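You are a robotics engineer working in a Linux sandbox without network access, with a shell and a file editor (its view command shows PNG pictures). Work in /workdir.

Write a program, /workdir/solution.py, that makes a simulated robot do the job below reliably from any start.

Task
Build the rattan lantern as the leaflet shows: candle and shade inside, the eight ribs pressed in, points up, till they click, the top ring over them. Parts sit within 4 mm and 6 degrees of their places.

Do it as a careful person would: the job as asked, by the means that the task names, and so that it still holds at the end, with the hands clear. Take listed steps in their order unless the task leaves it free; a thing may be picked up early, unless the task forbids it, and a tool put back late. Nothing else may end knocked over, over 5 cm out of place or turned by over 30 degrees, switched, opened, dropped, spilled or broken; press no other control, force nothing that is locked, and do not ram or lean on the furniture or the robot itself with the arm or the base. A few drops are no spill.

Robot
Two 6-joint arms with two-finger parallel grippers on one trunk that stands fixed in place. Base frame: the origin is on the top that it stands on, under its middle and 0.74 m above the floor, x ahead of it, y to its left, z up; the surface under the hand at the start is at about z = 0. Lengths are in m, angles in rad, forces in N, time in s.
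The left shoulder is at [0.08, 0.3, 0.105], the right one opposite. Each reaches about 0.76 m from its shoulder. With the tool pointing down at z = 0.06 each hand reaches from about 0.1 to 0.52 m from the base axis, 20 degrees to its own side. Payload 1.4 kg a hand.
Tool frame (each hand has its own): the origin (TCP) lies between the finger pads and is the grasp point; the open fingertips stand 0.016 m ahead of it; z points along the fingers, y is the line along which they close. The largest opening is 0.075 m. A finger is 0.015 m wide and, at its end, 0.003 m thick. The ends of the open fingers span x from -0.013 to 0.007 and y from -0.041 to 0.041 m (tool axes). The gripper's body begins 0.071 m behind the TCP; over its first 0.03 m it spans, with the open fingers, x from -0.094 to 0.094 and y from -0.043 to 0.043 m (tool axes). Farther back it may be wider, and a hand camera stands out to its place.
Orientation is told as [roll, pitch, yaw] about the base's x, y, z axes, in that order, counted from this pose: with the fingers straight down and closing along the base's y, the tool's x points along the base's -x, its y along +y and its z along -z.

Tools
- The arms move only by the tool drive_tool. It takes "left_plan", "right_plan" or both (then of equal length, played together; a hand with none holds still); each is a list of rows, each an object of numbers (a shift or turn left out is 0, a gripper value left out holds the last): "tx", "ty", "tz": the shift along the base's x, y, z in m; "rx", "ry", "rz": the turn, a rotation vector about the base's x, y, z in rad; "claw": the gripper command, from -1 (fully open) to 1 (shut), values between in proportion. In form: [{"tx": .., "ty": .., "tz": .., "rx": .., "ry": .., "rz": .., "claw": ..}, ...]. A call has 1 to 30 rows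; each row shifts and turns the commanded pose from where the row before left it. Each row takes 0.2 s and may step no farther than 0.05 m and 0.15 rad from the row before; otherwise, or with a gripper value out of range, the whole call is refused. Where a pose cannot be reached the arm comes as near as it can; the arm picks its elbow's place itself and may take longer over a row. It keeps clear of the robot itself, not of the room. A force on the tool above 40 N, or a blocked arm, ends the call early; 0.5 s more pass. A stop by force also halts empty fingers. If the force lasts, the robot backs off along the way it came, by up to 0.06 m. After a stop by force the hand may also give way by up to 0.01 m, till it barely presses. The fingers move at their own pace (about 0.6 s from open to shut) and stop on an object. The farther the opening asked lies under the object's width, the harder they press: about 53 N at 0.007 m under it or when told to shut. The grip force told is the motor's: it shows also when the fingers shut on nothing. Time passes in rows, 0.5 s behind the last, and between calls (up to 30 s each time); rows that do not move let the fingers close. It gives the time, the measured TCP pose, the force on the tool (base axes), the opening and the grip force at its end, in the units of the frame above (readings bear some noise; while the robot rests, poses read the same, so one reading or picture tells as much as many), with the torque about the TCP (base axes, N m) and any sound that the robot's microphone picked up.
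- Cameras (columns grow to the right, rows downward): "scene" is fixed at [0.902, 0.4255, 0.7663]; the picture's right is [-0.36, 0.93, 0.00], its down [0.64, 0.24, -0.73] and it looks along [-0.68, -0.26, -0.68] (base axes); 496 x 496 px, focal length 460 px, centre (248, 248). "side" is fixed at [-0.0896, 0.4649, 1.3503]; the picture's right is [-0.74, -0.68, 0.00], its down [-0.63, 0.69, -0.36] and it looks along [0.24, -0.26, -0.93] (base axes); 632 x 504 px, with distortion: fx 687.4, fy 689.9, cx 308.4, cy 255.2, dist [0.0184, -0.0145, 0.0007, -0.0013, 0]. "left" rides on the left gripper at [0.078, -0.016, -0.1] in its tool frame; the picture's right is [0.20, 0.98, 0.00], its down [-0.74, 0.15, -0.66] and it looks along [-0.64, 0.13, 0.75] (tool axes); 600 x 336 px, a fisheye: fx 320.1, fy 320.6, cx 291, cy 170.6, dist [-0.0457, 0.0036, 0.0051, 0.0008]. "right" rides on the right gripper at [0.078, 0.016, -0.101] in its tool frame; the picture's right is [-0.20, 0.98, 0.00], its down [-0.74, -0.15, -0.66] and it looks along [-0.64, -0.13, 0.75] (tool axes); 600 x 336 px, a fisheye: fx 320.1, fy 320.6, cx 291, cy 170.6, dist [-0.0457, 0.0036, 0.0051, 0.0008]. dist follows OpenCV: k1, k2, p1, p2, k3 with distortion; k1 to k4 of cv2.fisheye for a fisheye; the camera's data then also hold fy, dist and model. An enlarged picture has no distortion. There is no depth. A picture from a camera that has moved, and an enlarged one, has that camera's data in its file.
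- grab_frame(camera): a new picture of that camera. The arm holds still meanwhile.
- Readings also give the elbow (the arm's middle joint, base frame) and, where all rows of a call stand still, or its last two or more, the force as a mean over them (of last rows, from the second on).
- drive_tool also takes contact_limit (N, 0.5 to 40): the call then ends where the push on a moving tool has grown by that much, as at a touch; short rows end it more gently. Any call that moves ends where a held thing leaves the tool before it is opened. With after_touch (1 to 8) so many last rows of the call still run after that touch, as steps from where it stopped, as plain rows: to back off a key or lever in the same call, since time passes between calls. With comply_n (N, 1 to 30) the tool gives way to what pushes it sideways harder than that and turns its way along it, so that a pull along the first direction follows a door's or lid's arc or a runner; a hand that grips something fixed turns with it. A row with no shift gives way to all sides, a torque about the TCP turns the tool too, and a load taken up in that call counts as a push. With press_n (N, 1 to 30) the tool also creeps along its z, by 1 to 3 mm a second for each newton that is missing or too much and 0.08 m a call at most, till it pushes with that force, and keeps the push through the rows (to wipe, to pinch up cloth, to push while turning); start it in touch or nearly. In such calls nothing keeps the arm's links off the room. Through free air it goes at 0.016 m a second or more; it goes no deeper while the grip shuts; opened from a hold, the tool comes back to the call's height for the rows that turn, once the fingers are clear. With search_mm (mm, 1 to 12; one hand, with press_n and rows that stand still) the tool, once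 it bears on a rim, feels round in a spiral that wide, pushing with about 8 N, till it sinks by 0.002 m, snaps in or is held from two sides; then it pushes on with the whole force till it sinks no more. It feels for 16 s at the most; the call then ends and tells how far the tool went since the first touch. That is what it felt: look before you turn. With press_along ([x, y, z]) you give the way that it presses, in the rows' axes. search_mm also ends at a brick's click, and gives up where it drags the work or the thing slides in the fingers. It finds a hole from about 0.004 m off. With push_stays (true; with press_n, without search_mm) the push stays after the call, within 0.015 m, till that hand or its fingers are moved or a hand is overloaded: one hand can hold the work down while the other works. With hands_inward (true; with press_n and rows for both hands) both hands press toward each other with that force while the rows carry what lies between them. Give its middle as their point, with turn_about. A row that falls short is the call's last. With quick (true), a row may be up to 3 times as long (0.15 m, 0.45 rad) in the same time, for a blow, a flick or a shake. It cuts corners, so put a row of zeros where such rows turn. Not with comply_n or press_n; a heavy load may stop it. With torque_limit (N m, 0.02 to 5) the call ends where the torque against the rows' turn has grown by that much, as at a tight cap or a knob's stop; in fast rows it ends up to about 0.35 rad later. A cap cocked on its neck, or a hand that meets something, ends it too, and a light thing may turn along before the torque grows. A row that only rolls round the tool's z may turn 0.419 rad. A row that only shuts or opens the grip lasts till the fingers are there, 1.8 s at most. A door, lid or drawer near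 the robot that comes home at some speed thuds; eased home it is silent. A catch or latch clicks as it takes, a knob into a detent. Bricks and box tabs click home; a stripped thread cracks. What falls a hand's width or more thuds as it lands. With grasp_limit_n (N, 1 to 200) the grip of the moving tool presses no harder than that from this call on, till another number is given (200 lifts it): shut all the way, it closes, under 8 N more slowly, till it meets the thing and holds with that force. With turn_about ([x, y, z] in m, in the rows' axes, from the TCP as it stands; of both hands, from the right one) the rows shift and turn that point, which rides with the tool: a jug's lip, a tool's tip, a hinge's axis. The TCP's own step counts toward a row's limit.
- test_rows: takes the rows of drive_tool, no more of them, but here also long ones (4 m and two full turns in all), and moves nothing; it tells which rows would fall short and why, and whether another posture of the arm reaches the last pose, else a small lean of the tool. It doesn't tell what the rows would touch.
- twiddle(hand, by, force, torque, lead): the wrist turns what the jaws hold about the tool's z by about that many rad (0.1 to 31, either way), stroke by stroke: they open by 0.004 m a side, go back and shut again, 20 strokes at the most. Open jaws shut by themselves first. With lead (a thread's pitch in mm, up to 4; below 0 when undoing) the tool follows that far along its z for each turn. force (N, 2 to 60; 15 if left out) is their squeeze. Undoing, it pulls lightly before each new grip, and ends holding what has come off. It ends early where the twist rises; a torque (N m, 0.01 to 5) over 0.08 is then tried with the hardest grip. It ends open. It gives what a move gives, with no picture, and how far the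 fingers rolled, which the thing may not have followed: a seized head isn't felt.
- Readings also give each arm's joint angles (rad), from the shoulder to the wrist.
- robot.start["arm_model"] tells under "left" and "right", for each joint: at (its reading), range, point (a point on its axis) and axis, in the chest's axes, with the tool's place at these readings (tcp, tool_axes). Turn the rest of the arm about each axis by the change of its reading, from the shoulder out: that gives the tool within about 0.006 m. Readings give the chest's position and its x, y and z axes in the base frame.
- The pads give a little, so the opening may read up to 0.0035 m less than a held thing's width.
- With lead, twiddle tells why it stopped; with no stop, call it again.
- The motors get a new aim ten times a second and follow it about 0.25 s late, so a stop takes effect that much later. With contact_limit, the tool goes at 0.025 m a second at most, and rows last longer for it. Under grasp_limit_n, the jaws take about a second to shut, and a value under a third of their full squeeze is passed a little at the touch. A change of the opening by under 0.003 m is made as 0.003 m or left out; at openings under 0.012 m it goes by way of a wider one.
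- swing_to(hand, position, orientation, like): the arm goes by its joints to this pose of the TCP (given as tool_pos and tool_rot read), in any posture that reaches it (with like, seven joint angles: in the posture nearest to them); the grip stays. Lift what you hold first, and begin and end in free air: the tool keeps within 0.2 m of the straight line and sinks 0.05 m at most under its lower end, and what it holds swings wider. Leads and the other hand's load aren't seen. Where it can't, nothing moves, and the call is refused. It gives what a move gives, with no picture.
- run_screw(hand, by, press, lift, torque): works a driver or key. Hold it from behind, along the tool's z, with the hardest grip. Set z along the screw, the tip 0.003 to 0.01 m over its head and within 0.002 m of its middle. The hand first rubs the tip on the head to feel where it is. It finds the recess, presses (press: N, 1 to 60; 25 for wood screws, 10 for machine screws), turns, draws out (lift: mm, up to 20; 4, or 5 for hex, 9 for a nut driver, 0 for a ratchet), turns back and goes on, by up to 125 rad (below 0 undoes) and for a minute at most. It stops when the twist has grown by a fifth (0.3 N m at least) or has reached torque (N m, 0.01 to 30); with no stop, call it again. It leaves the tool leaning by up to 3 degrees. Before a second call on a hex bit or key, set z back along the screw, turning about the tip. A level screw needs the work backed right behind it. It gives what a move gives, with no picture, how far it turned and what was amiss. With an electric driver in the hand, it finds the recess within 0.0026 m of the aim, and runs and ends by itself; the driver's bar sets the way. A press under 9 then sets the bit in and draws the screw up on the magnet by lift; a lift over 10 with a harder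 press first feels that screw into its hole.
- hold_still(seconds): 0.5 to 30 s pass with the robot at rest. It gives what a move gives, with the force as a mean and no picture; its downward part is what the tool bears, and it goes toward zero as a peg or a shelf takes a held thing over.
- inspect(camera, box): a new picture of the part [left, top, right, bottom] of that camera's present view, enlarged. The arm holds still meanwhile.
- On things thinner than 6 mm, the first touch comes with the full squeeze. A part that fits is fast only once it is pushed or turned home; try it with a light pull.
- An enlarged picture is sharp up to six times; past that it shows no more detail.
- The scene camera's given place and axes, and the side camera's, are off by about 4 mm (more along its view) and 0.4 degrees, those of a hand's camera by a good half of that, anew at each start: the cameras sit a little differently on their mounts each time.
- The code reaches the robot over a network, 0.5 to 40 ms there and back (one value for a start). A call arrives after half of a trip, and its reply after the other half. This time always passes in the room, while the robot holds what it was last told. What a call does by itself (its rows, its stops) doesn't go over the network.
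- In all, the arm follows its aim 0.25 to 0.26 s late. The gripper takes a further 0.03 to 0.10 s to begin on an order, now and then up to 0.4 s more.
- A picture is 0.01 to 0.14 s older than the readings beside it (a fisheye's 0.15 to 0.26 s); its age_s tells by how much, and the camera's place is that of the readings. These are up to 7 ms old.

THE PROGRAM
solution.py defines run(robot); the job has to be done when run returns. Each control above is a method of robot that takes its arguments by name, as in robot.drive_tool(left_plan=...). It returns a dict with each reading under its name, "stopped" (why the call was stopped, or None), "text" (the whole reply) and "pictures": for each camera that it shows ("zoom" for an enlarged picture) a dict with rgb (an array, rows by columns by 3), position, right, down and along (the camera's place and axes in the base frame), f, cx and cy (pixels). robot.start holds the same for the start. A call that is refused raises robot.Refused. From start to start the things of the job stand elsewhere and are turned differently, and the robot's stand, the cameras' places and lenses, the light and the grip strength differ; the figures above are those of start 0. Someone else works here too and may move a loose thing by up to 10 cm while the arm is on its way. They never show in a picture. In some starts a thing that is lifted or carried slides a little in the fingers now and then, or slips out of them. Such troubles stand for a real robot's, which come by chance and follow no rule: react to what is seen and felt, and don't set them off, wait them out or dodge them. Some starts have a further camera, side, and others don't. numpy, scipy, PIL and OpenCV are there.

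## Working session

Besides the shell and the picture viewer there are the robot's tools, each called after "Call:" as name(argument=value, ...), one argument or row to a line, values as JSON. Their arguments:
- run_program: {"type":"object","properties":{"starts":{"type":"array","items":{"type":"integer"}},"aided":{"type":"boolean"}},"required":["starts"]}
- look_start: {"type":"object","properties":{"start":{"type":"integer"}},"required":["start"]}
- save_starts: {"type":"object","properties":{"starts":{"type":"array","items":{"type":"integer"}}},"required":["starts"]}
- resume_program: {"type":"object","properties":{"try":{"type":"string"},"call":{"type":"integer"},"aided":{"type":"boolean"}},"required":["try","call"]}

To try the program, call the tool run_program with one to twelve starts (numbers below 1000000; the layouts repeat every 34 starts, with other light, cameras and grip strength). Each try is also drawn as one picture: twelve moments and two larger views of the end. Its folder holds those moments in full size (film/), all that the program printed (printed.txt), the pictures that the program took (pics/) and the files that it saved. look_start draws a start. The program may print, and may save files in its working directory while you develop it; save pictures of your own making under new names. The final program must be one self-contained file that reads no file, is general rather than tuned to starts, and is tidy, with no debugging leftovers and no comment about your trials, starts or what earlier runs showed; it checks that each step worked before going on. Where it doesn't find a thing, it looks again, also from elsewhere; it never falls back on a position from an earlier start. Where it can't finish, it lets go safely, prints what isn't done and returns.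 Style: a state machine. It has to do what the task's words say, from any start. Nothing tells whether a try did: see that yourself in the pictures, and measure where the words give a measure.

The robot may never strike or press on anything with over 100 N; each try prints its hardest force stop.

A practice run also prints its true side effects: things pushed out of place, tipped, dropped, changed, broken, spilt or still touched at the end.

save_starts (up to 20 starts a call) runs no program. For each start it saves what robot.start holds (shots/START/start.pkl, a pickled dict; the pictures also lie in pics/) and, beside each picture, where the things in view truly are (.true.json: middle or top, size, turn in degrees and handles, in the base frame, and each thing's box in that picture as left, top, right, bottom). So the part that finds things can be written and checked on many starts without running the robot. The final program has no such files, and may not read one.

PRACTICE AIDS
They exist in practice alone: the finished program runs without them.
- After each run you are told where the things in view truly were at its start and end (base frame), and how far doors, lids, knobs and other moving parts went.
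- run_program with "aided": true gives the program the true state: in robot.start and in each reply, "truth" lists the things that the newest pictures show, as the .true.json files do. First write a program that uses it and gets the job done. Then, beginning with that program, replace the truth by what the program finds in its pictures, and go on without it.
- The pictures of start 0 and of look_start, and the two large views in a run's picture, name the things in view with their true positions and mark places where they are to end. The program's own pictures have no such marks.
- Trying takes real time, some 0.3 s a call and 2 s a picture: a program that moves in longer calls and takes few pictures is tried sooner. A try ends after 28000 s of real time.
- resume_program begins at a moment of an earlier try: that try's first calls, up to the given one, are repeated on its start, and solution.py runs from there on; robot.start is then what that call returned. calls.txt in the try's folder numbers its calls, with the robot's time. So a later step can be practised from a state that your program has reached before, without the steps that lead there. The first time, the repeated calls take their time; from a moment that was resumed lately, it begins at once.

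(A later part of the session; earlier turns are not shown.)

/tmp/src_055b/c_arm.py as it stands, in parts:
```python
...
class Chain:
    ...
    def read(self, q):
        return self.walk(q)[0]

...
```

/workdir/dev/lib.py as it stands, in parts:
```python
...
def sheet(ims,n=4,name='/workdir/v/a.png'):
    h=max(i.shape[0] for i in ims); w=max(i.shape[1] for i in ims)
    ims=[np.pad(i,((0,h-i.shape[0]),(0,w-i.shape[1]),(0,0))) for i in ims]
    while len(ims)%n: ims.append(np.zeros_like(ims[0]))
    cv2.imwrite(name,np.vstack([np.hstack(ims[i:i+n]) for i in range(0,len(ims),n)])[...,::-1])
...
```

View /workdir/runs/058_start73/film.png

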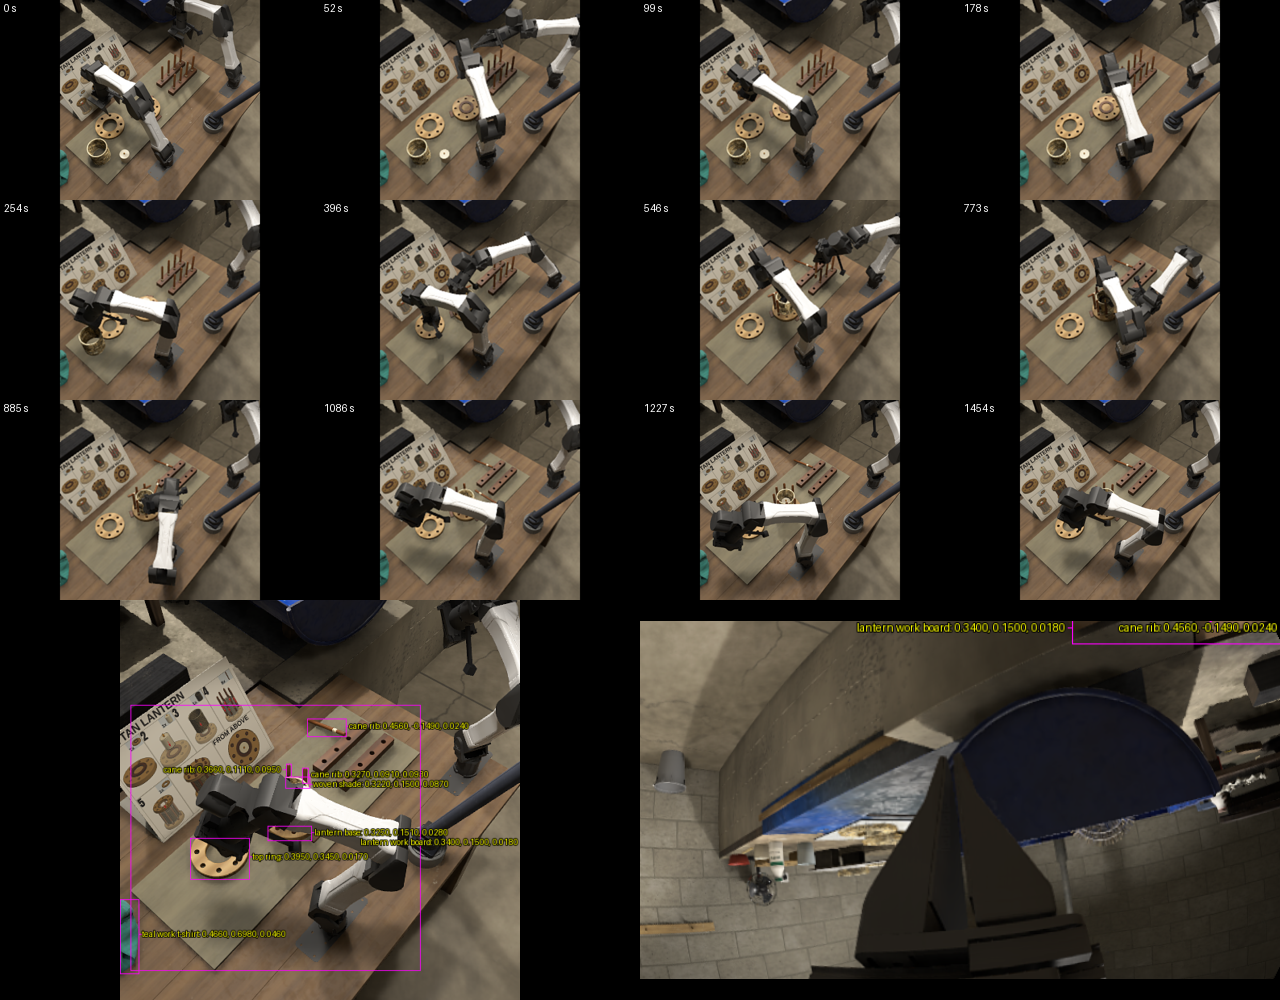

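```bash
cd /workdir; R=runs/058_start73; awk -F'[c\\]]' '{c=$2+0} c>=996 && c<=1194' $R/log.txt | grep -v -E " f[0-9]+ (shape|base)|cand|rightness|tr [lr] True" | awk '!/ f[0-9]+ / || /rib/' | cut -c7-215 | grep -v -E "STATE (choose|approach|release|recover)" | head -90
```

```text
c996]    mv r err [0.4, 0.8, -1.6] lag [9.6, 4.3, -11.1, 0.5, 8.5, 9.1] F [1.1, 0.4, 1.4]  part rtz [0.9, -0.0, 3.4]
c996] STATE press rib right w10.8
c1012]    mv r err [-0.3, 2.2, 12.4] lag [9.6, 4.3, -11.1, 0.5, 8.5, 9.1] F [-3.4, -12.7, 13.3]  part rtz [5.0, 4.8, -3.9]
c1015]    mv r err [-0.3, 0.1, -1.1] lag [8.0, 8.3, -20.5, 10.3, 5.1, 8.8] F [-0.6, -1.3, 0.2] 
c1018] STATE check rib right w3.2
c1019]    f372 rib 0.94 le44/47 at [316.6, 95.0, 16.7] d [0.2, 0.0, -0.8] tilt [0.5, 0.0] sd [1.2, 0.5, 1.2, 8.1]
c1022]    f374 rib 0.91 le42/47 le55/60 at [316.5, 95.0, 17.2] d [0.1, -0.0, -0.3] tilt [-0.1, 0.3] sd [0.2, 0.2, 0.3, 5.1]
c1022] STATE reopen rib right w3.2
c1022] PRINT A rib's click is missing.
c1022]   plan c7.6 left part [316.3, 95.0, 17.5] lean 66 lift 0.12 goal [-0.1, -57.0, 8.5] seat True q [31.0, -32.0, 144.0, 3.0, 72.0, -8.0]
c1025]    f375 rib 0.89 le58/65 at [317.5, 97.3, 17.2] d [1.2, 2.3, -0.3] tilt [0.0, 0.4] sd [0.5, 0.6, 1.2, 9.4]
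c1025]    f376 rib 0.94 le61/65 at [317.7, 97.7, 16.4] d [1.4, 2.7, -1.1] tilt [0.3, 0.8] sd [0.5, 0.6, 1.3, 10.4]
c1025]   refind True 3.1
c1029]    f377 rib 0.00 le0/0 at [317.5, 97.3, 17.2] d [0.0, 0.0, 0.0] tilt [0.0, 0.4] sd [2.1, 2.2, 2.4, 12.3]
c1029]    f378 rib 0.00 le0/0 at [317.5, 97.3, 17.2] d [0.0, 0.0, 0.0] tilt [0.0, 0.4] sd [8.3, 8.3, 2.4, 31.4]
c1029]   refind False 0.0
c1029] STATE grasp rib left w32.1
c1031]    mv l err [-2.5, 0.5, 2.4] lag [-2.6, 7.4, 5.3, -14.3, 1.1, 10.1] F [0.4, 0.5, 0.6] 
c1032]    f379 rib 0.00 le0/0 at [317.5, 97.3, 17.2] d [0.0, 0.0, 0.0] tilt [0.0, 0.4] sd [2.1, 2.2, 2.4, 12.3]
c1032]    f380 rib 0.00 le0/0 at [317.5, 97.3, 17.2] d [0.0, 0.0, 0.0] tilt [0.0, 0.4] sd [8.3, 8.3, 2.4, 31.4]
c1032]   refind False 0.0
c1034]    mv l err [-1.5, -0.7, 1.2] lag [-2.6, 7.4, 5.3, -14.3, 1.1, 10.1] F [-0.8, 1.3, 0.1] 
c1035]    f381 rib 0.00 le0/0 at [317.5, 97.3, 17.2] d [0.0, 0.0, 0.0] tilt [0.0, 0.4] sd [2.1, 2.2, 2.4, 12.3]
c1035]    f382 rib 0.00 le0/0 at [317.5, 97.3, 17.2] d [0.0, 0.0, 0.0] tilt [0.0, 0.4] sd [8.3, 8.3, 2.4, 31.4]
c1035]   refind False 0.0
c1036] STATE press rib left w10.5
c1052]    mv l err [1.0, -7.1, 13.7] lag [-2.6, 7.4, 5.3, -14.3, 1.1, 10.1] F [-4.9, 4.8, 6.6]  part rtz [12.2, -5.4, -1.1]
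c1053]    !! left None None [0.0, -0.7, 0.1] _elbow: [-0.0411, 0.363, 0.3288]
c1053] PRINT release: the left arm fell short
c1056]    mv l err [-0.3, 4.7, -13.7] lag [12.5, 21.9, -40.0, 19.7, 16.4, 10.7] F [-0.1, 0.6, -1.3] 
c1061] STATE survey rib left w3.0
c1080]   base now [316.4, 152.0, 9.0]
c1080]    f385 rib 0.84 sc75/84 ri73/86 le61/68 le14/29 at [379.9, -148.3, 39.5] d [-0.8, 0.9, 0.9] tilt [55.6, 0.4] sd [1.1, 1.2, 1.7, 76.6]
c1080]    f386 rib 0.76 le30/42 ri34/44 sc26/29 le19/28 si10/14 at [316.8, 96.8, 16.0] d [-0.4, 0.3, -1.5] tilt [-0.1, -0.5] sd [1.1, 1.1, 0.9, 5.4]
c1080]   plan c7.4 right part [317.2, 96.5, 17.5] lean 55 lift 0.12 goal [-0.1, -57.0, 8.5] seat True q [47.0, 11.0, 99.0, 24.0, 56.0, -28.0]
c1083]    f387 rib 0.94 ri68/73 at [317.9, 92.2, 14.8] d [0.7, -4.3, -2.7] tilt [-0.3, 0.2] sd [0.6, 0.4, 1.1, 1.7]
c1083]    f388 rib 0.94 ri68/73 at [317.9, 92.2, 15.0] d [0.7, -4.4, -2.5] tilt [-0.4, 0.2] sd [0.6, 0.4, 1.1, 1.8]
c1083]   refind True 5.4
c1087]    f389 rib 0.73 ri22/23 at [319.4, 92.5, 18.2] d [1.6, 0.3, 3.4] tilt [0.2, 0.2] sd [0.6, 2.1, 0.4, 8.1]
c1087]    f390 rib 0.73 ri22/23 at [319.6, 96.4, 17.8] d [1.8, 4.1, 3.0] tilt [0.3, 0.2] sd [1.0, 7.5, 0.7, 29.5]
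c1087]   refind False 4.0
c1087] STATE grasp rib right w32.1
c1089]    mv r err [2.7, -4.0, -0.9] lag [8.3, 3.4, -6.0, 0.2, 3.9, 11.5] F [-1.0, -1.8, -0.1] 
c1090]    f391 rib 0.63 ri19/22 at [317.7, 92.7, 16.7] d [-1.7, 0.2, -1.4] tilt [0.2, 0.2] sd [0.6, 2.9, 0.4, 11.4]
c1090]    f392 rib 0.63 ri19/22 at [317.5, 92.3, 16.7] d [-1.9, -0.1, -1.4] tilt [0.2, 0.2] sd [1.0, 7.9, 0.4, 30.8]
c1090]   refind False 2.3
c1092]    mv r err [1.4, 1.1, -1.3] lag [8.3, 3.4, -6.0, 0.2, 3.9, 11.5] F [-0.5, -1.2, -0.6] 
c1093]    f393 rib 0.93 ri28/28 at [316.0, 93.0, 17.9] d [-1.7, 0.3, 1.1] tilt [0.2, 0.2] sd [0.6, 3.1, 0.6, 13.6]
c1093]    f394 rib 0.97 ri29/30 at [316.2, 94.2, 18.1] d [-1.5, 1.5, 1.4] tilt [0.2, 0.4] sd [0.9, 5.5, 0.7, 30.6]
c1093]   refind False 2.1
c1094] STATE press rib right w10.5
c1108]    mv r err [-0.3, 3.6, 12.1] lag [8.3, 3.4, -6.0, 0.2, 3.9, 11.5] F [-1.2, -7.3, 8.8]  part rtz [7.5, 5.2, -1.9]
c1111]    mv r err [-0.2, 0.0, -0.3] lag [8.6, 5.0, -10.2, 5.2, 4.9, 7.6] F [-1.5, -0.8, -0.7] 
c1114] STATE check rib right w3.2
c1114]    f395 rib 0.00  at [318.0, 93.2, 17.5] d [0.0, 0.0, 0.0] tilt [0.3, 0.2] sd [2.0, 2.0, 2.0, 20.0]
c1114]    f396 rib 0.00  at [318.0, 93.2, 17.5] d [0.0, 0.0, 0.0] tilt [0.3, 0.2] sd [8.9, 8.9, 7.2, 89.4]
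c1117]    f398 rib 0.86 le32/37 at [317.0, 94.8, 16.6] d [-1.0, 1.6, -0.9] tilt [0.2, 0.2] sd [1.3, 0.7, 1.4, 9.8]
c1120]    f400 rib 0.82 le32/36 le51/66 at [316.3, 94.5, 17.4] d [-1.6, 1.3, -0.1] tilt [0.0, 0.2] sd [0.2, 0.3, 0.4, 3.8]
c1120] STATE reopen rib right w3.2
c1120] PRINT A rib's click is missing.
c1120]   plan c7.4 left part [356.6, 111.6, 17.5] lean 45 lift 0.12 goal [40.3, -40.4, 8.5] seat True q [30.0, -13.0, 119.0, 30.0, 83.0, -7.0]
c1123]    f401 rib 0.78 le56/72 at [361.4, 117.2, 16.1] d [4.8, 5.6, -1.4] tilt [0.1, 0.2] sd [0.6, 0.6, 1.1, 9.4]
c1123]    f402 rib 0.74 le55/74 at [363.4, 118.3, 15.0] d [6.7, 6.6, -2.5] tilt [0.1, 0.5] sd [0.6, 0.6, 1.2, 11.0]
c1123]   refind True 7.8
c1127]    f403 rib 0.67 le20/24 at [361.0, 116.6, 18.0] d [-0.4, -0.6, 1.9] tilt [-0.1, 0.0] sd [1.6, 1.3, 0.6, 6.7]
c1127]    f404 rib 0.70 le21/24 at [360.8, 116.5, 18.0] d [-0.6, -0.7, 1.9] tilt [-0.0, 0.1] sd [3.7, 2.7, 0.8, 18.0]
c1127]   refind False 2.2
c1127] STATE grasp rib left w32.1
c1129]    mv l err [-2.5, 0.7, -0.8] lag [-4.4, 5.9, -5.2, -2.1, -6.1, 0.2] F [0.5, 0.5, 0.2] 
c1130]    f405 rib 0.70 le21/23 at [361.2, 114.6, 15.1] d [0.2, -2.0, -2.9] tilt [0.0, 0.0] sd [1.9, 1.5, 0.5, 8.5]
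c1130]    f406 rib 0.67 le20/23 at [361.7, 113.9, 14.9] d [0.7, -2.7, -3.1] tilt [0.1, 0.1] sd [3.7, 2.8, 0.6, 18.8]
c1130]   refind False 3.5
c1132]    mv l err [1.0, 0.2, -1.6] lag [-4.4, 5.9, -5.2, -2.1, -6.1, 0.2] F [-0.2, 0.9, -0.2] 
c1133]    f407 rib 0.67 le20/23 at [362.6, 113.0, 16.2] d [1.4, -1.7, 1.1] tilt [0.1, -0.0] sd [2.0, 1.6, 0.4, 9.6]
c1133]    f408 rib 0.67 le20/23 at [363.3, 112.6, 16.2] d [2.0, -2.0, 1.1] tilt [0.1, -0.1] sd [3.8, 2.7, 0.4, 18.8]
c1133]   refind False 2.6
c1134] STATE press rib left w10.5
c1150]    mv l err [9.9, -6.2, 11.4] lag [-4.4, 5.9, -5.2, -2.1, -6.1, 0.2] F [-3.2, 1.3, 7.5]  part rtz [21.3, -1.3, -2.7]
c1153]    mv l err [2.0, 0.8, -0.1] lag [-1.3, 3.3, -4.0, 0.1, -6.4, 0.8] F [-0.9, -0.4, -0.8] 
c1156] STATE check rib left w3.2
c1156]    f409 rib 0.00  at [362.6, 112.7, 17.5] d [0.0, 0.0, 0.0] tilt [0.2, 0.0] sd [2.0, 2.0, 2.0, 20.0]
c1156]    f410 rib 0.00  at [362.6, 112.7, 17.5] d [0.0, 0.0, 0.0] tilt [0.2, 0.0] sd [8.9, 8.9, 7.2, 89.4]
c1159]    f412 rib 0.79 ri32/41 at [357.2, 111.7, 17.0] d [-5.4, -1.0, -0.5] tilt [-0.2, 0.3] sd [0.4, 1.2, 1.4, 16.2]
c1162]    f414 rib 0.88 ri36/41 ri52/59 at [357.1, 111.6, 16.7] d [-5.6, -1.1, -0.8] tilt [-0.1, 0.7] sd [0.2, 0.6, 0.6, 11.1]
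c1162] STATE reopen rib left w3.2
c1162] PRINT A rib's click is missing.
c1162]   plan c7.5 left part [373.4, 151.9, 17.5] lean 38 lift 0.12 goal [57.0, -0.1, 8.5] seat True q [31.0, -6.0, 109.0, 44.0, 109.0, 26.0]
c1167]    f415 rib 0.86 le63/74 at [377.3, 152.5, 14.5] d [3.9, 0.6, -3.0] tilt [-0.1, -0.3] sd [0.4, 0.6, 1.0, 10.4]
c1167]    f416 rib 0.86 le64/74 at [377.4, 152.6, 14.4] d [4.0, 0.6, -3.1] tilt [-0.1, -0.4] sd [0.4, 0.6, 1.0, 11.1]
c1167]   refind True 4.8
```

```bash
cd /workdir; R=runs/058_start73; grep '!!' $R/log.txt | cut -c1-110; python - <<'E'
exec(open('dev/lib.py').read())
ims=[]
for f in ['f374_rib_0','f374_rib_1','f400_rib_1','f387_rib_0']:
    im=cv2.imread(f'runs/058_start73/{f}.jpg')[...,::-1]; ims.append(cv2.resize(im,(560,560)))
sheet(ims,2,'/tmp/a.png')
E
```

```text
[ 439 c236]    !! right thud None [0.2, 0.2, 0.1] 
[ 565 c314]    !! right snap None [-2.0, -2.1, 15.9] 
[ 621 c369]    !! right snap None [-1.0, -2.2, 11.3] 
[ 766 c493]    !! right snap None [0.1, -2.1, 13.5] 
[ 791 c519]    !! left thud None [1.9, -1.3, 1.6] 
[ 909 c597]    !! left snap None [-1.4, -1.2, 14.7] 
[ 978 c653]    !! left snap None [-1.0, 0.2, 11.4] 
[1185 c857]    !! left snap None [0.3, 0.4, 14.0] 
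[1333 c1053]    !! left None None [0.0, -0.7, 0.1] _elbow: [-0.0411, 0.363, 0.3288]
```

View /tmp/a.png

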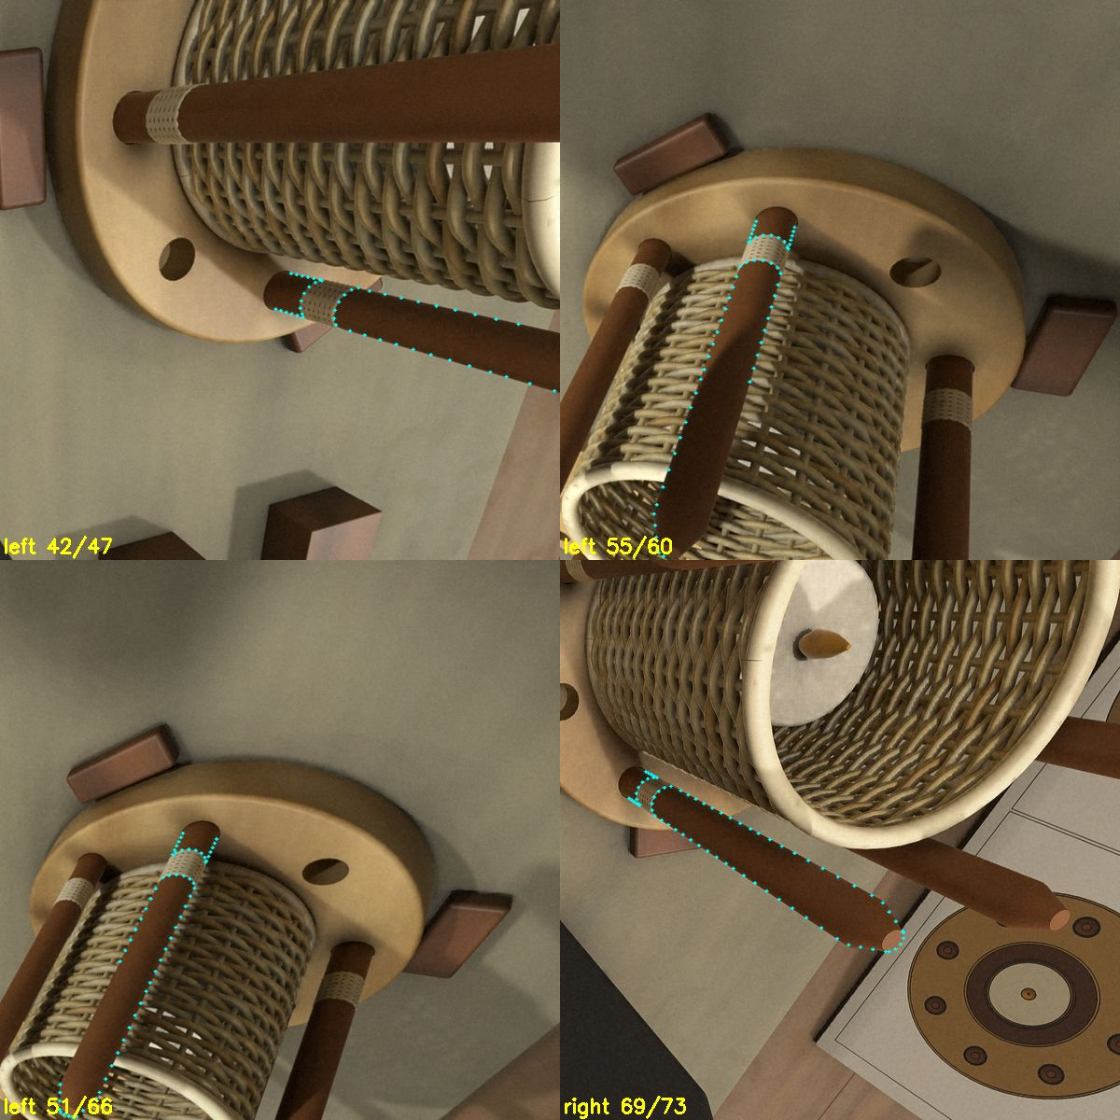

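```bash
cd /workdir && ls && wc -l src/*.py && cat build.sh && cat dev/opt.py && cat /tmp/ed.py
```

```text
__pycache__
build.sh
dev
pics
runs
shots
solution.py
src
start0
state
v
   148 src/a_geom.py
    77 src/b1_space.py
   350 src/b_view.py
   155 src/b_wkit.py
   131 src/b_xfind.py
   192 src/c_arm.py
   379 src/d_rig.py
   371 src/e_plan.py
   312 src/f_sight.py
   402 src/g_job.py
  2517 total
#!/bin/bash
# usage: build.sh [extra files appended]
cd /workdir; cat src/*.py "$@" > solution.py
_OPT.update(DROP=dict(rib=0.25,candle=0.25,shade=0.15,ring=0.25),LIFT=0.3)
def sub(path,a,b):
    path='/workdir/src/'+path; s=open(path).read(); assert s.count(a)==1,(path,s.count(a),a); open(path,'w').write(s.replace(a,b))
def between(path,a,b,new):
    path='/workdir/src/'+path; s=open(path).read(); i=s.index(a); j=s.index(b,i); open(path,'w').write(s[:i]+new+s[j:])
```

```bash
cd /workdir && sed -n 1,330p src/g_job.py
```

```text
# ---------------------------------------------------------------- the job

PRESS_FORCES = (5, 10, 13, 16, 19, 23, 27)
MOST_SETBACKS = 11


class Job:
    """The state machine. Each state is a method that returns the next, or None at the end.

    begin, calibrate, survey, and then for each part: choose, approach, grasp, carry, align, insert,
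    press (a rib), release, check; at last finish. A part that can't be seated as it lies goes from
    carry to lay_aside; a missing click leads from choose to reopen. A state that fails leads to
    recover, or to give_up if too many have failed since the last part went in.
    """

    def __init__(self, robot):
        self.rig = Rig(robot)
        self.sight = Sight(self.rig)
        self.plan = self.held = self.focus = None
        self.setbacks = self.clicks = 0
        self.reopened = []
        self.mishaps = Trouble, robot.Refused, ValueError

    @property
    def world(self):
        return self.sight.world

    def run(self, state):
        while state is not None:
            try:
                state = state()
            except self.mishaps as mishap:
                state = self.setback(f"{state.__name__}: {mishap}", self.recover)

    def setback(self, text, remedy):
        """Count a step that failed or went aside; give the remedy while there is still patience."""
        print(text)
        self.setbacks += 1
        return remedy if self.setbacks <= MOST_SETBACKS else self.give_up

    # What is in the hand

    def in_hand(self):
        """The held part as it should now be."""
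        part = self.plan.part
        part.pose = self.plan.arm.hand @ self.held
        return part

    def hold(self, held):
        self.held = held
        self.plan.arm.load = NO_LOAD if held is None else self.plan.part.kind.balls(held)

    def grip_is_right(self):
        width = METHODS[self.plan.part.kind].width
        return max(width - 0.005, 0.001) < self.plan.arm.width < width + 0.006

    def check_grip(self):
        if not self.grip_is_right():
            raise Trouble(f"the {self.plan.part.kind.name} is not in the fingers")

    def is_holding(self):
        return self.held is not None and self.grip_is_right()

    def has_clicked(self):
        return bool(self.plan.seat) and self.plan.part.kind is RIB and self.rig.clicks > self.clicks

    def doubtful_rib(self):
        """While a click is missing, the rib next to the focus of those that weren't pressed again yet."""
        ribs = those(RIB, self.world.built)
        untried = [rib for rib in ribs if rib not in self.reopened and self.rig.clicks < len(ribs)]
        return min(untried, key=lambda rib: norm(rib.pose.p - self.focus), default=None)

    def loosen(self, shift, tilt):
        """Allow that the held part may have shifted and swung about the fingers by so much."""
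        part = self.in_hand()
        play = spread_of(shift, shift, tilt, tilt * (part.kind is RING))
        part.doubt = part.doubt + carried_to(play, self.plan.arm.hand.p, part.pose.p)

    def hand_for(self, shift):
        return self.plan.goal.shifted(shift) @ self.held.inverse

    def working_space(self):
        """The arm at the first stop and at the goal."""
        plan = self.plan
        hand = plan.goal @ plan.grip
        shifts = plan.stops[0], 0.05 * UP, 0
        return [plan.arm.solid(hand.shifted(shift), plan.arm.load) for shift in shifts]

    def travel(self, goal, opening=None):
        """Take the working arm to the goal; the other makes way if need be.

        An arm that finds no way is raised, so that the next try starts in the open.
        """
        arm, other = self.plan.arm, self.plan.arm.other
        space = [arm.solid(hand, arm.load) for hand in (arm.hand, goal)]
        crowded = other.clearance(other.hand, space[1:]) < 0.04
        if crowded or not arm.travel(goal, self.sight.obstacles(), opening):
            self.sight.park(other, space)
            if not arm.travel(goal, self.sight.obstacles(), opening):
                arm.rise()
                raise Trouble(f"the {arm.side} arm has no free way")

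    def home_in(self, stand_off, first=False):
        """Look at the part to be taken, and keep at this stand-off from it till the looks agree."""
        plan, part = self.plan, self.plan.part
        for look in range(3):
            if self.sight.refind(plan.arm, part, first and not look) < 0.006:
                return
            plan.arm.move(part.pose @ plan.grip @ stand_off)
        raise Trouble(f"the {part.kind.name}'s place is unsure")

    def slip_off_edge(self, hand):
        """For a rib that lies beside the board, with a finger standing on its edge: go further out,
        and close till that finger has rolled the rib off and dropped. Give the hand's new goal."""
        arm, across = self.plan.arm, unit(hand.R[:, 1] * [1, 1, 0])
        hand = hand.shifted(0.008 * across * np.sign(across @ (hand.p - self.world.base.p)))
        arm.move(hand.shifted(0.016 * UP), step=0.005, touching=True)
        arm.settle(hand)
        arm.grip(METHODS[RIB].width + 0.005)
        arm.settle(hand)
        return hand

    def miss(self, stop, sure):
        """Measure the held part: how far it is from a stop sideways, and how far it is turned."""
        plan, part = self.plan, self.in_hand()
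        fit = self.sight.measure(part, plan.seat, plan.arm.other, self.working_space(), sure)
        self.check_grip()
        if fit is None:
            raise Trouble(f"the {part.kind.name} in the hand is not made out")
        part.doubt = fit.doubt
        self.hold(plan.arm.hand.inverse @ fit.pose)
        gap = fit.pose.gap(plan.goal.shifted(stop))
        return norm(gap[:2]), norm(gap[3:])

    def come_down_to(self, stop):
        """Reach a stop from above, so that the joints' play lies as it will further down."""
        self.plan.arm.move(self.hand_for(stop + 0.005 * UP), self.hand_for(stop), step=0.008)
        self.loosen(0.0005, 0.003)

    def descend(self, beside):
        """Lower the held part stage by stage, mending the aim anew where it pushes a rib out of its
        click; tell whether it got down."""
        plan = self.plan
        for height in METHODS[plan.part.kind].stages:
            for _ in range(3):
                plan.arm.move(self.hand_for(beside + height * UP), step=0.004, touching=height < 0.006)
                if (self.in_hand().pose.p - plan.goal.p)[2] > max(height, 0) + 0.004:
                    return False
                if self.rig.clicks >= self.clicks:
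                    break
        return True

    def let_go(self, doubt):
        """Leave the part, which should be at its goal, and draw the fingers off upward."""
        arm, part = self.plan.arm, self.plan.part
        part.pose, part.doubt = self.plan.goal, doubt
        self.world.loose.append(part)
        self.hold(None)
        arm.grip(min(METHODS[part.kind].width + 0.016, OPEN_WIDTH))
        raised = arm.hand.shifted(np.outer([0.06, 0.05, 0.04, 0.03], UP))
        arm.move(raised[np.argmax(arm.linkage.inverse(raised)[1] > [0.05, 0.05, 0.05, -9])], step=0.015)

    def put_down(self):
        self.plan.arm.settle(self.hand_for(0))
        self.let_go(spread_of(0.005, 0.001, 0.05, self.plan.part.kind.spin / 3))

    def back_out(self, seats):
        """Raise the held part to its first stop; plan anew for the first of these seats that will do."""
        plan, arm = self.plan, self.plan.arm
        height = (self.in_hand().pose.p - plan.goal.p)[2]
        if height < plan.stops[0][2]:
            arm.move(arm.hand.shifted((plan.stops[0][2] - height) * UP), step=0.01)
        self.loosen(0.003, 0.05)
        plans = (replan(self.world, arm, plan.part, self.held.inverse, seat) for seat in seats)
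        self.plan = next(filter(None, plans), plan)

    # States

    def begin(self):
        """Lift the hands out of whatever stands round them, and find the base."""
        for arm in self.rig.arms.values():
            arm.rise()
        if self.world is None:
            self.sight.find_base()
        return self.calibrate

    def calibrate(self):
        self.sight.calibrate()
        return self.survey

    def survey(self):
        self.sight.survey(self.focus, self.world.open_seats[0].kind)
        return self.choose

    def choose(self):
        """Pick the next seat in the leaflet's order, a part for it and a way to get it there."""
        world = self.world
        if not world.open_seats:
            return self.finish
        if self.doubtful_rib():
            return self.reopen
        kind = world.open_seats[0].kind
        parts = those(kind, world.loose)
        if not parts:
            return self.survey
        in_the_way = Drum(world.base, BASE_RADIUS + 0.04, -1, 1)
        parts = [part for part in parts if in_the_way.distance(part.middle) < 0] or parts
        if kind is RIB and not those(RIB, world.built) and not self.setbacks:
            rank_seats(world, self.rig)
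        seats = those(kind, world.open_seats)
        seat = max(seats, key=lambda seat: any(enters(part, seat) for part in parts))
        parts = [part for part in parts if enters(part, seat)] or parts
        planner = Planner(world, self.rig, parts, seat, self.setbacks / 2)
        self.plan = planner.direct(parts)
        if self.plan is None or self.setbacks > 2:
            self.plan = cheapest(filter(None, [self.plan, planner.indirect()]))
        if self.plan is None:
            self.focus = parts[0].middle * [1, 1, 0]
            world.loose.remove(parts[0])
            raise Trouble(f"no arm can take the {kind.name} as it seems to lie")
        self.focus, self.clicks = self.plan.part.middle * [1, 1, 0], self.rig.clicks
        return self.approach

    def approach(self):
        """Look whether the part is still there, and go before it."""
        plan, arm, part = self.plan, self.plan.arm, self.plan.part
        hand = part.pose @ plan.grip
        self.world.tried.append(hand)
        space = [arm.solid(one) for one in (hand, lifted(part.pose, hand, plan.lift))]
        if arm.other.clearance(arm.other.hand, space) < 0.04:
            self.sight.park(arm.other, space)
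        seen = self.sight.face(arm, part, (hand @ APPROACH @ arm.chain.mount).p)
        if seen:
            self.sight.refind(arm, part, first=True)
        self.travel(part.pose @ plan.grip @ APPROACH, METHODS[part.kind].opening)
        self.sight.glance(part)
        self.home_in(APPROACH, first=not seen)
        return self.grasp

    def grasp(self):
        """Go round the part, seeing on the way that it is still there; take it and lift it."""
        plan, arm, part = self.plan, self.plan.arm, self.plan.part
        arm.move(part.pose @ plan.grip @ APPROACH, part.pose @ plan.grip @ NEAR)
        self.home_in(NEAR)
        hand, flat = part.pose @ plan.grip, part.kind is RIB and part.pose.tilt > 1
        if flat:
            arm.settle(hand)
        else:
            arm.move(hand, step=0.01, touching=True)
        if self.sight.refind(arm, part) > 0.008:
            raise Trouble(f"the {part.kind.name} has shifted")
        if flat and arm.hand.p[2] - hand.p[2] > 0.005:
            hand = self.slip_off_edge(hand)
        self.world.loose.remove(part)
        if part.kind is RIB and any(rib.solid(0.014).distance(hand.p) < 0
                                    for rib in those(RIB, self.world.built)):
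            raise Trouble("the fingers would close on a rib that is built in")
        taken = arm.hand.inverse @ part.pose
        arm.grip(0)
        self.check_grip()
        self.hold(taken.shifted((plan.grip.inverse.p - taken.p) * LEFT))
        if part.kind is RIB and plan.seat and enters(part, plan.seat) and self.setbacks % 3:
            pose = self.in_hand().pose
            plan.goal = Pose(pose.p + (plan.goal.p - pose.p) * UP, pose.R)
            return self.press
        part.doubt = spread_of()
        self.loosen(0.003, 0.05)
        arm.move(lifted(part.pose, hand, 0.03), lifted(part.pose, hand, plan.lift), step=0.015)
        return self.carry

    def carry(self):
        """Bring the part to its first stop, and the other arm's camera to where it can watch."""
        self.check_grip()
        self.travel(self.hand_for(self.plan.stops[0]))
        self.check_grip()
        if self.plan.seat is None:
            return self.lay_aside
        self.sight.post(self.plan.arm.other, self.plan.seat, self.working_space())
        return self.align

    def align(self):
        """Go by the stops to just over the seat, mending the aim by what the cameras see."""
        plan, slack = self.plan, METHODS[self.plan.part.kind].slack
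        for k, stop in enumerate(plan.stops):
            last = k == len(plan.stops) - 1
            for attempt in range(4):
                if k or attempt:
                    self.come_down_to(stop)
                off, turned = self.miss(stop, slack / 2 if last else 0.0015)
                if off < (slack if last else 0.012) and turned < (0.025 if last else 0.12):
                    break
        return self.insert

    def insert(self):
        """Lower the part into its guide; if it stands on the edge, lift it and line it up anew.

        A rib that has swung in the fingers till the hand would bear on the lantern is left unpressed,
        to be gripped anew.
        """
        plan, kind = self.plan, self.plan.part.kind
        method = METHODS[kind]
        for attempt in range(8):
            if self.descend((attempt > 1) * 0.8 * method.slack * heading(2.4 * attempt)):
                clear = plan.arm.clearance(self.hand_for(0), self.world.obstacles()) > 0
                return self.press if kind is RIB and clear else self.release
            self.come_down_to(plan.stops[-1])
            self.loosen(0.001, 0.03)
            for _ in range(3):
                if self.miss(plan.stops[-1], method.slack / 2)[0] < method.slack:
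                    break
                self.come_down_to(plan.stops[-1])
        raise Trouble(f"the {kind.name} does not go in")

    def press(self):
        """Push the rib home, no harder than it needs to click."""
        self.plan.arm.press(self.hand_for(0), PRESS_FORCES, self.has_clicked)
        return self.release

    def release(self):
        self.let_go(spread_of(0.002, 0.002, 0.02, 0.02 * (self.plan.part.kind is RING)))
        if not self.has_clicked():
            self.sight.park(self.plan.arm)
        return self.check

    def check(self):
        """A part is built in once it has clicked (a rib), or is seen to sit in its place, the hand gone."""
        plan, part, world = self.plan, self.plan.part, self.world
        if not self.has_clicked():
            fit = self.sight.measure(part, plan.seat, plan.arm.other, [], 0.0012)
            if fit is None:
```

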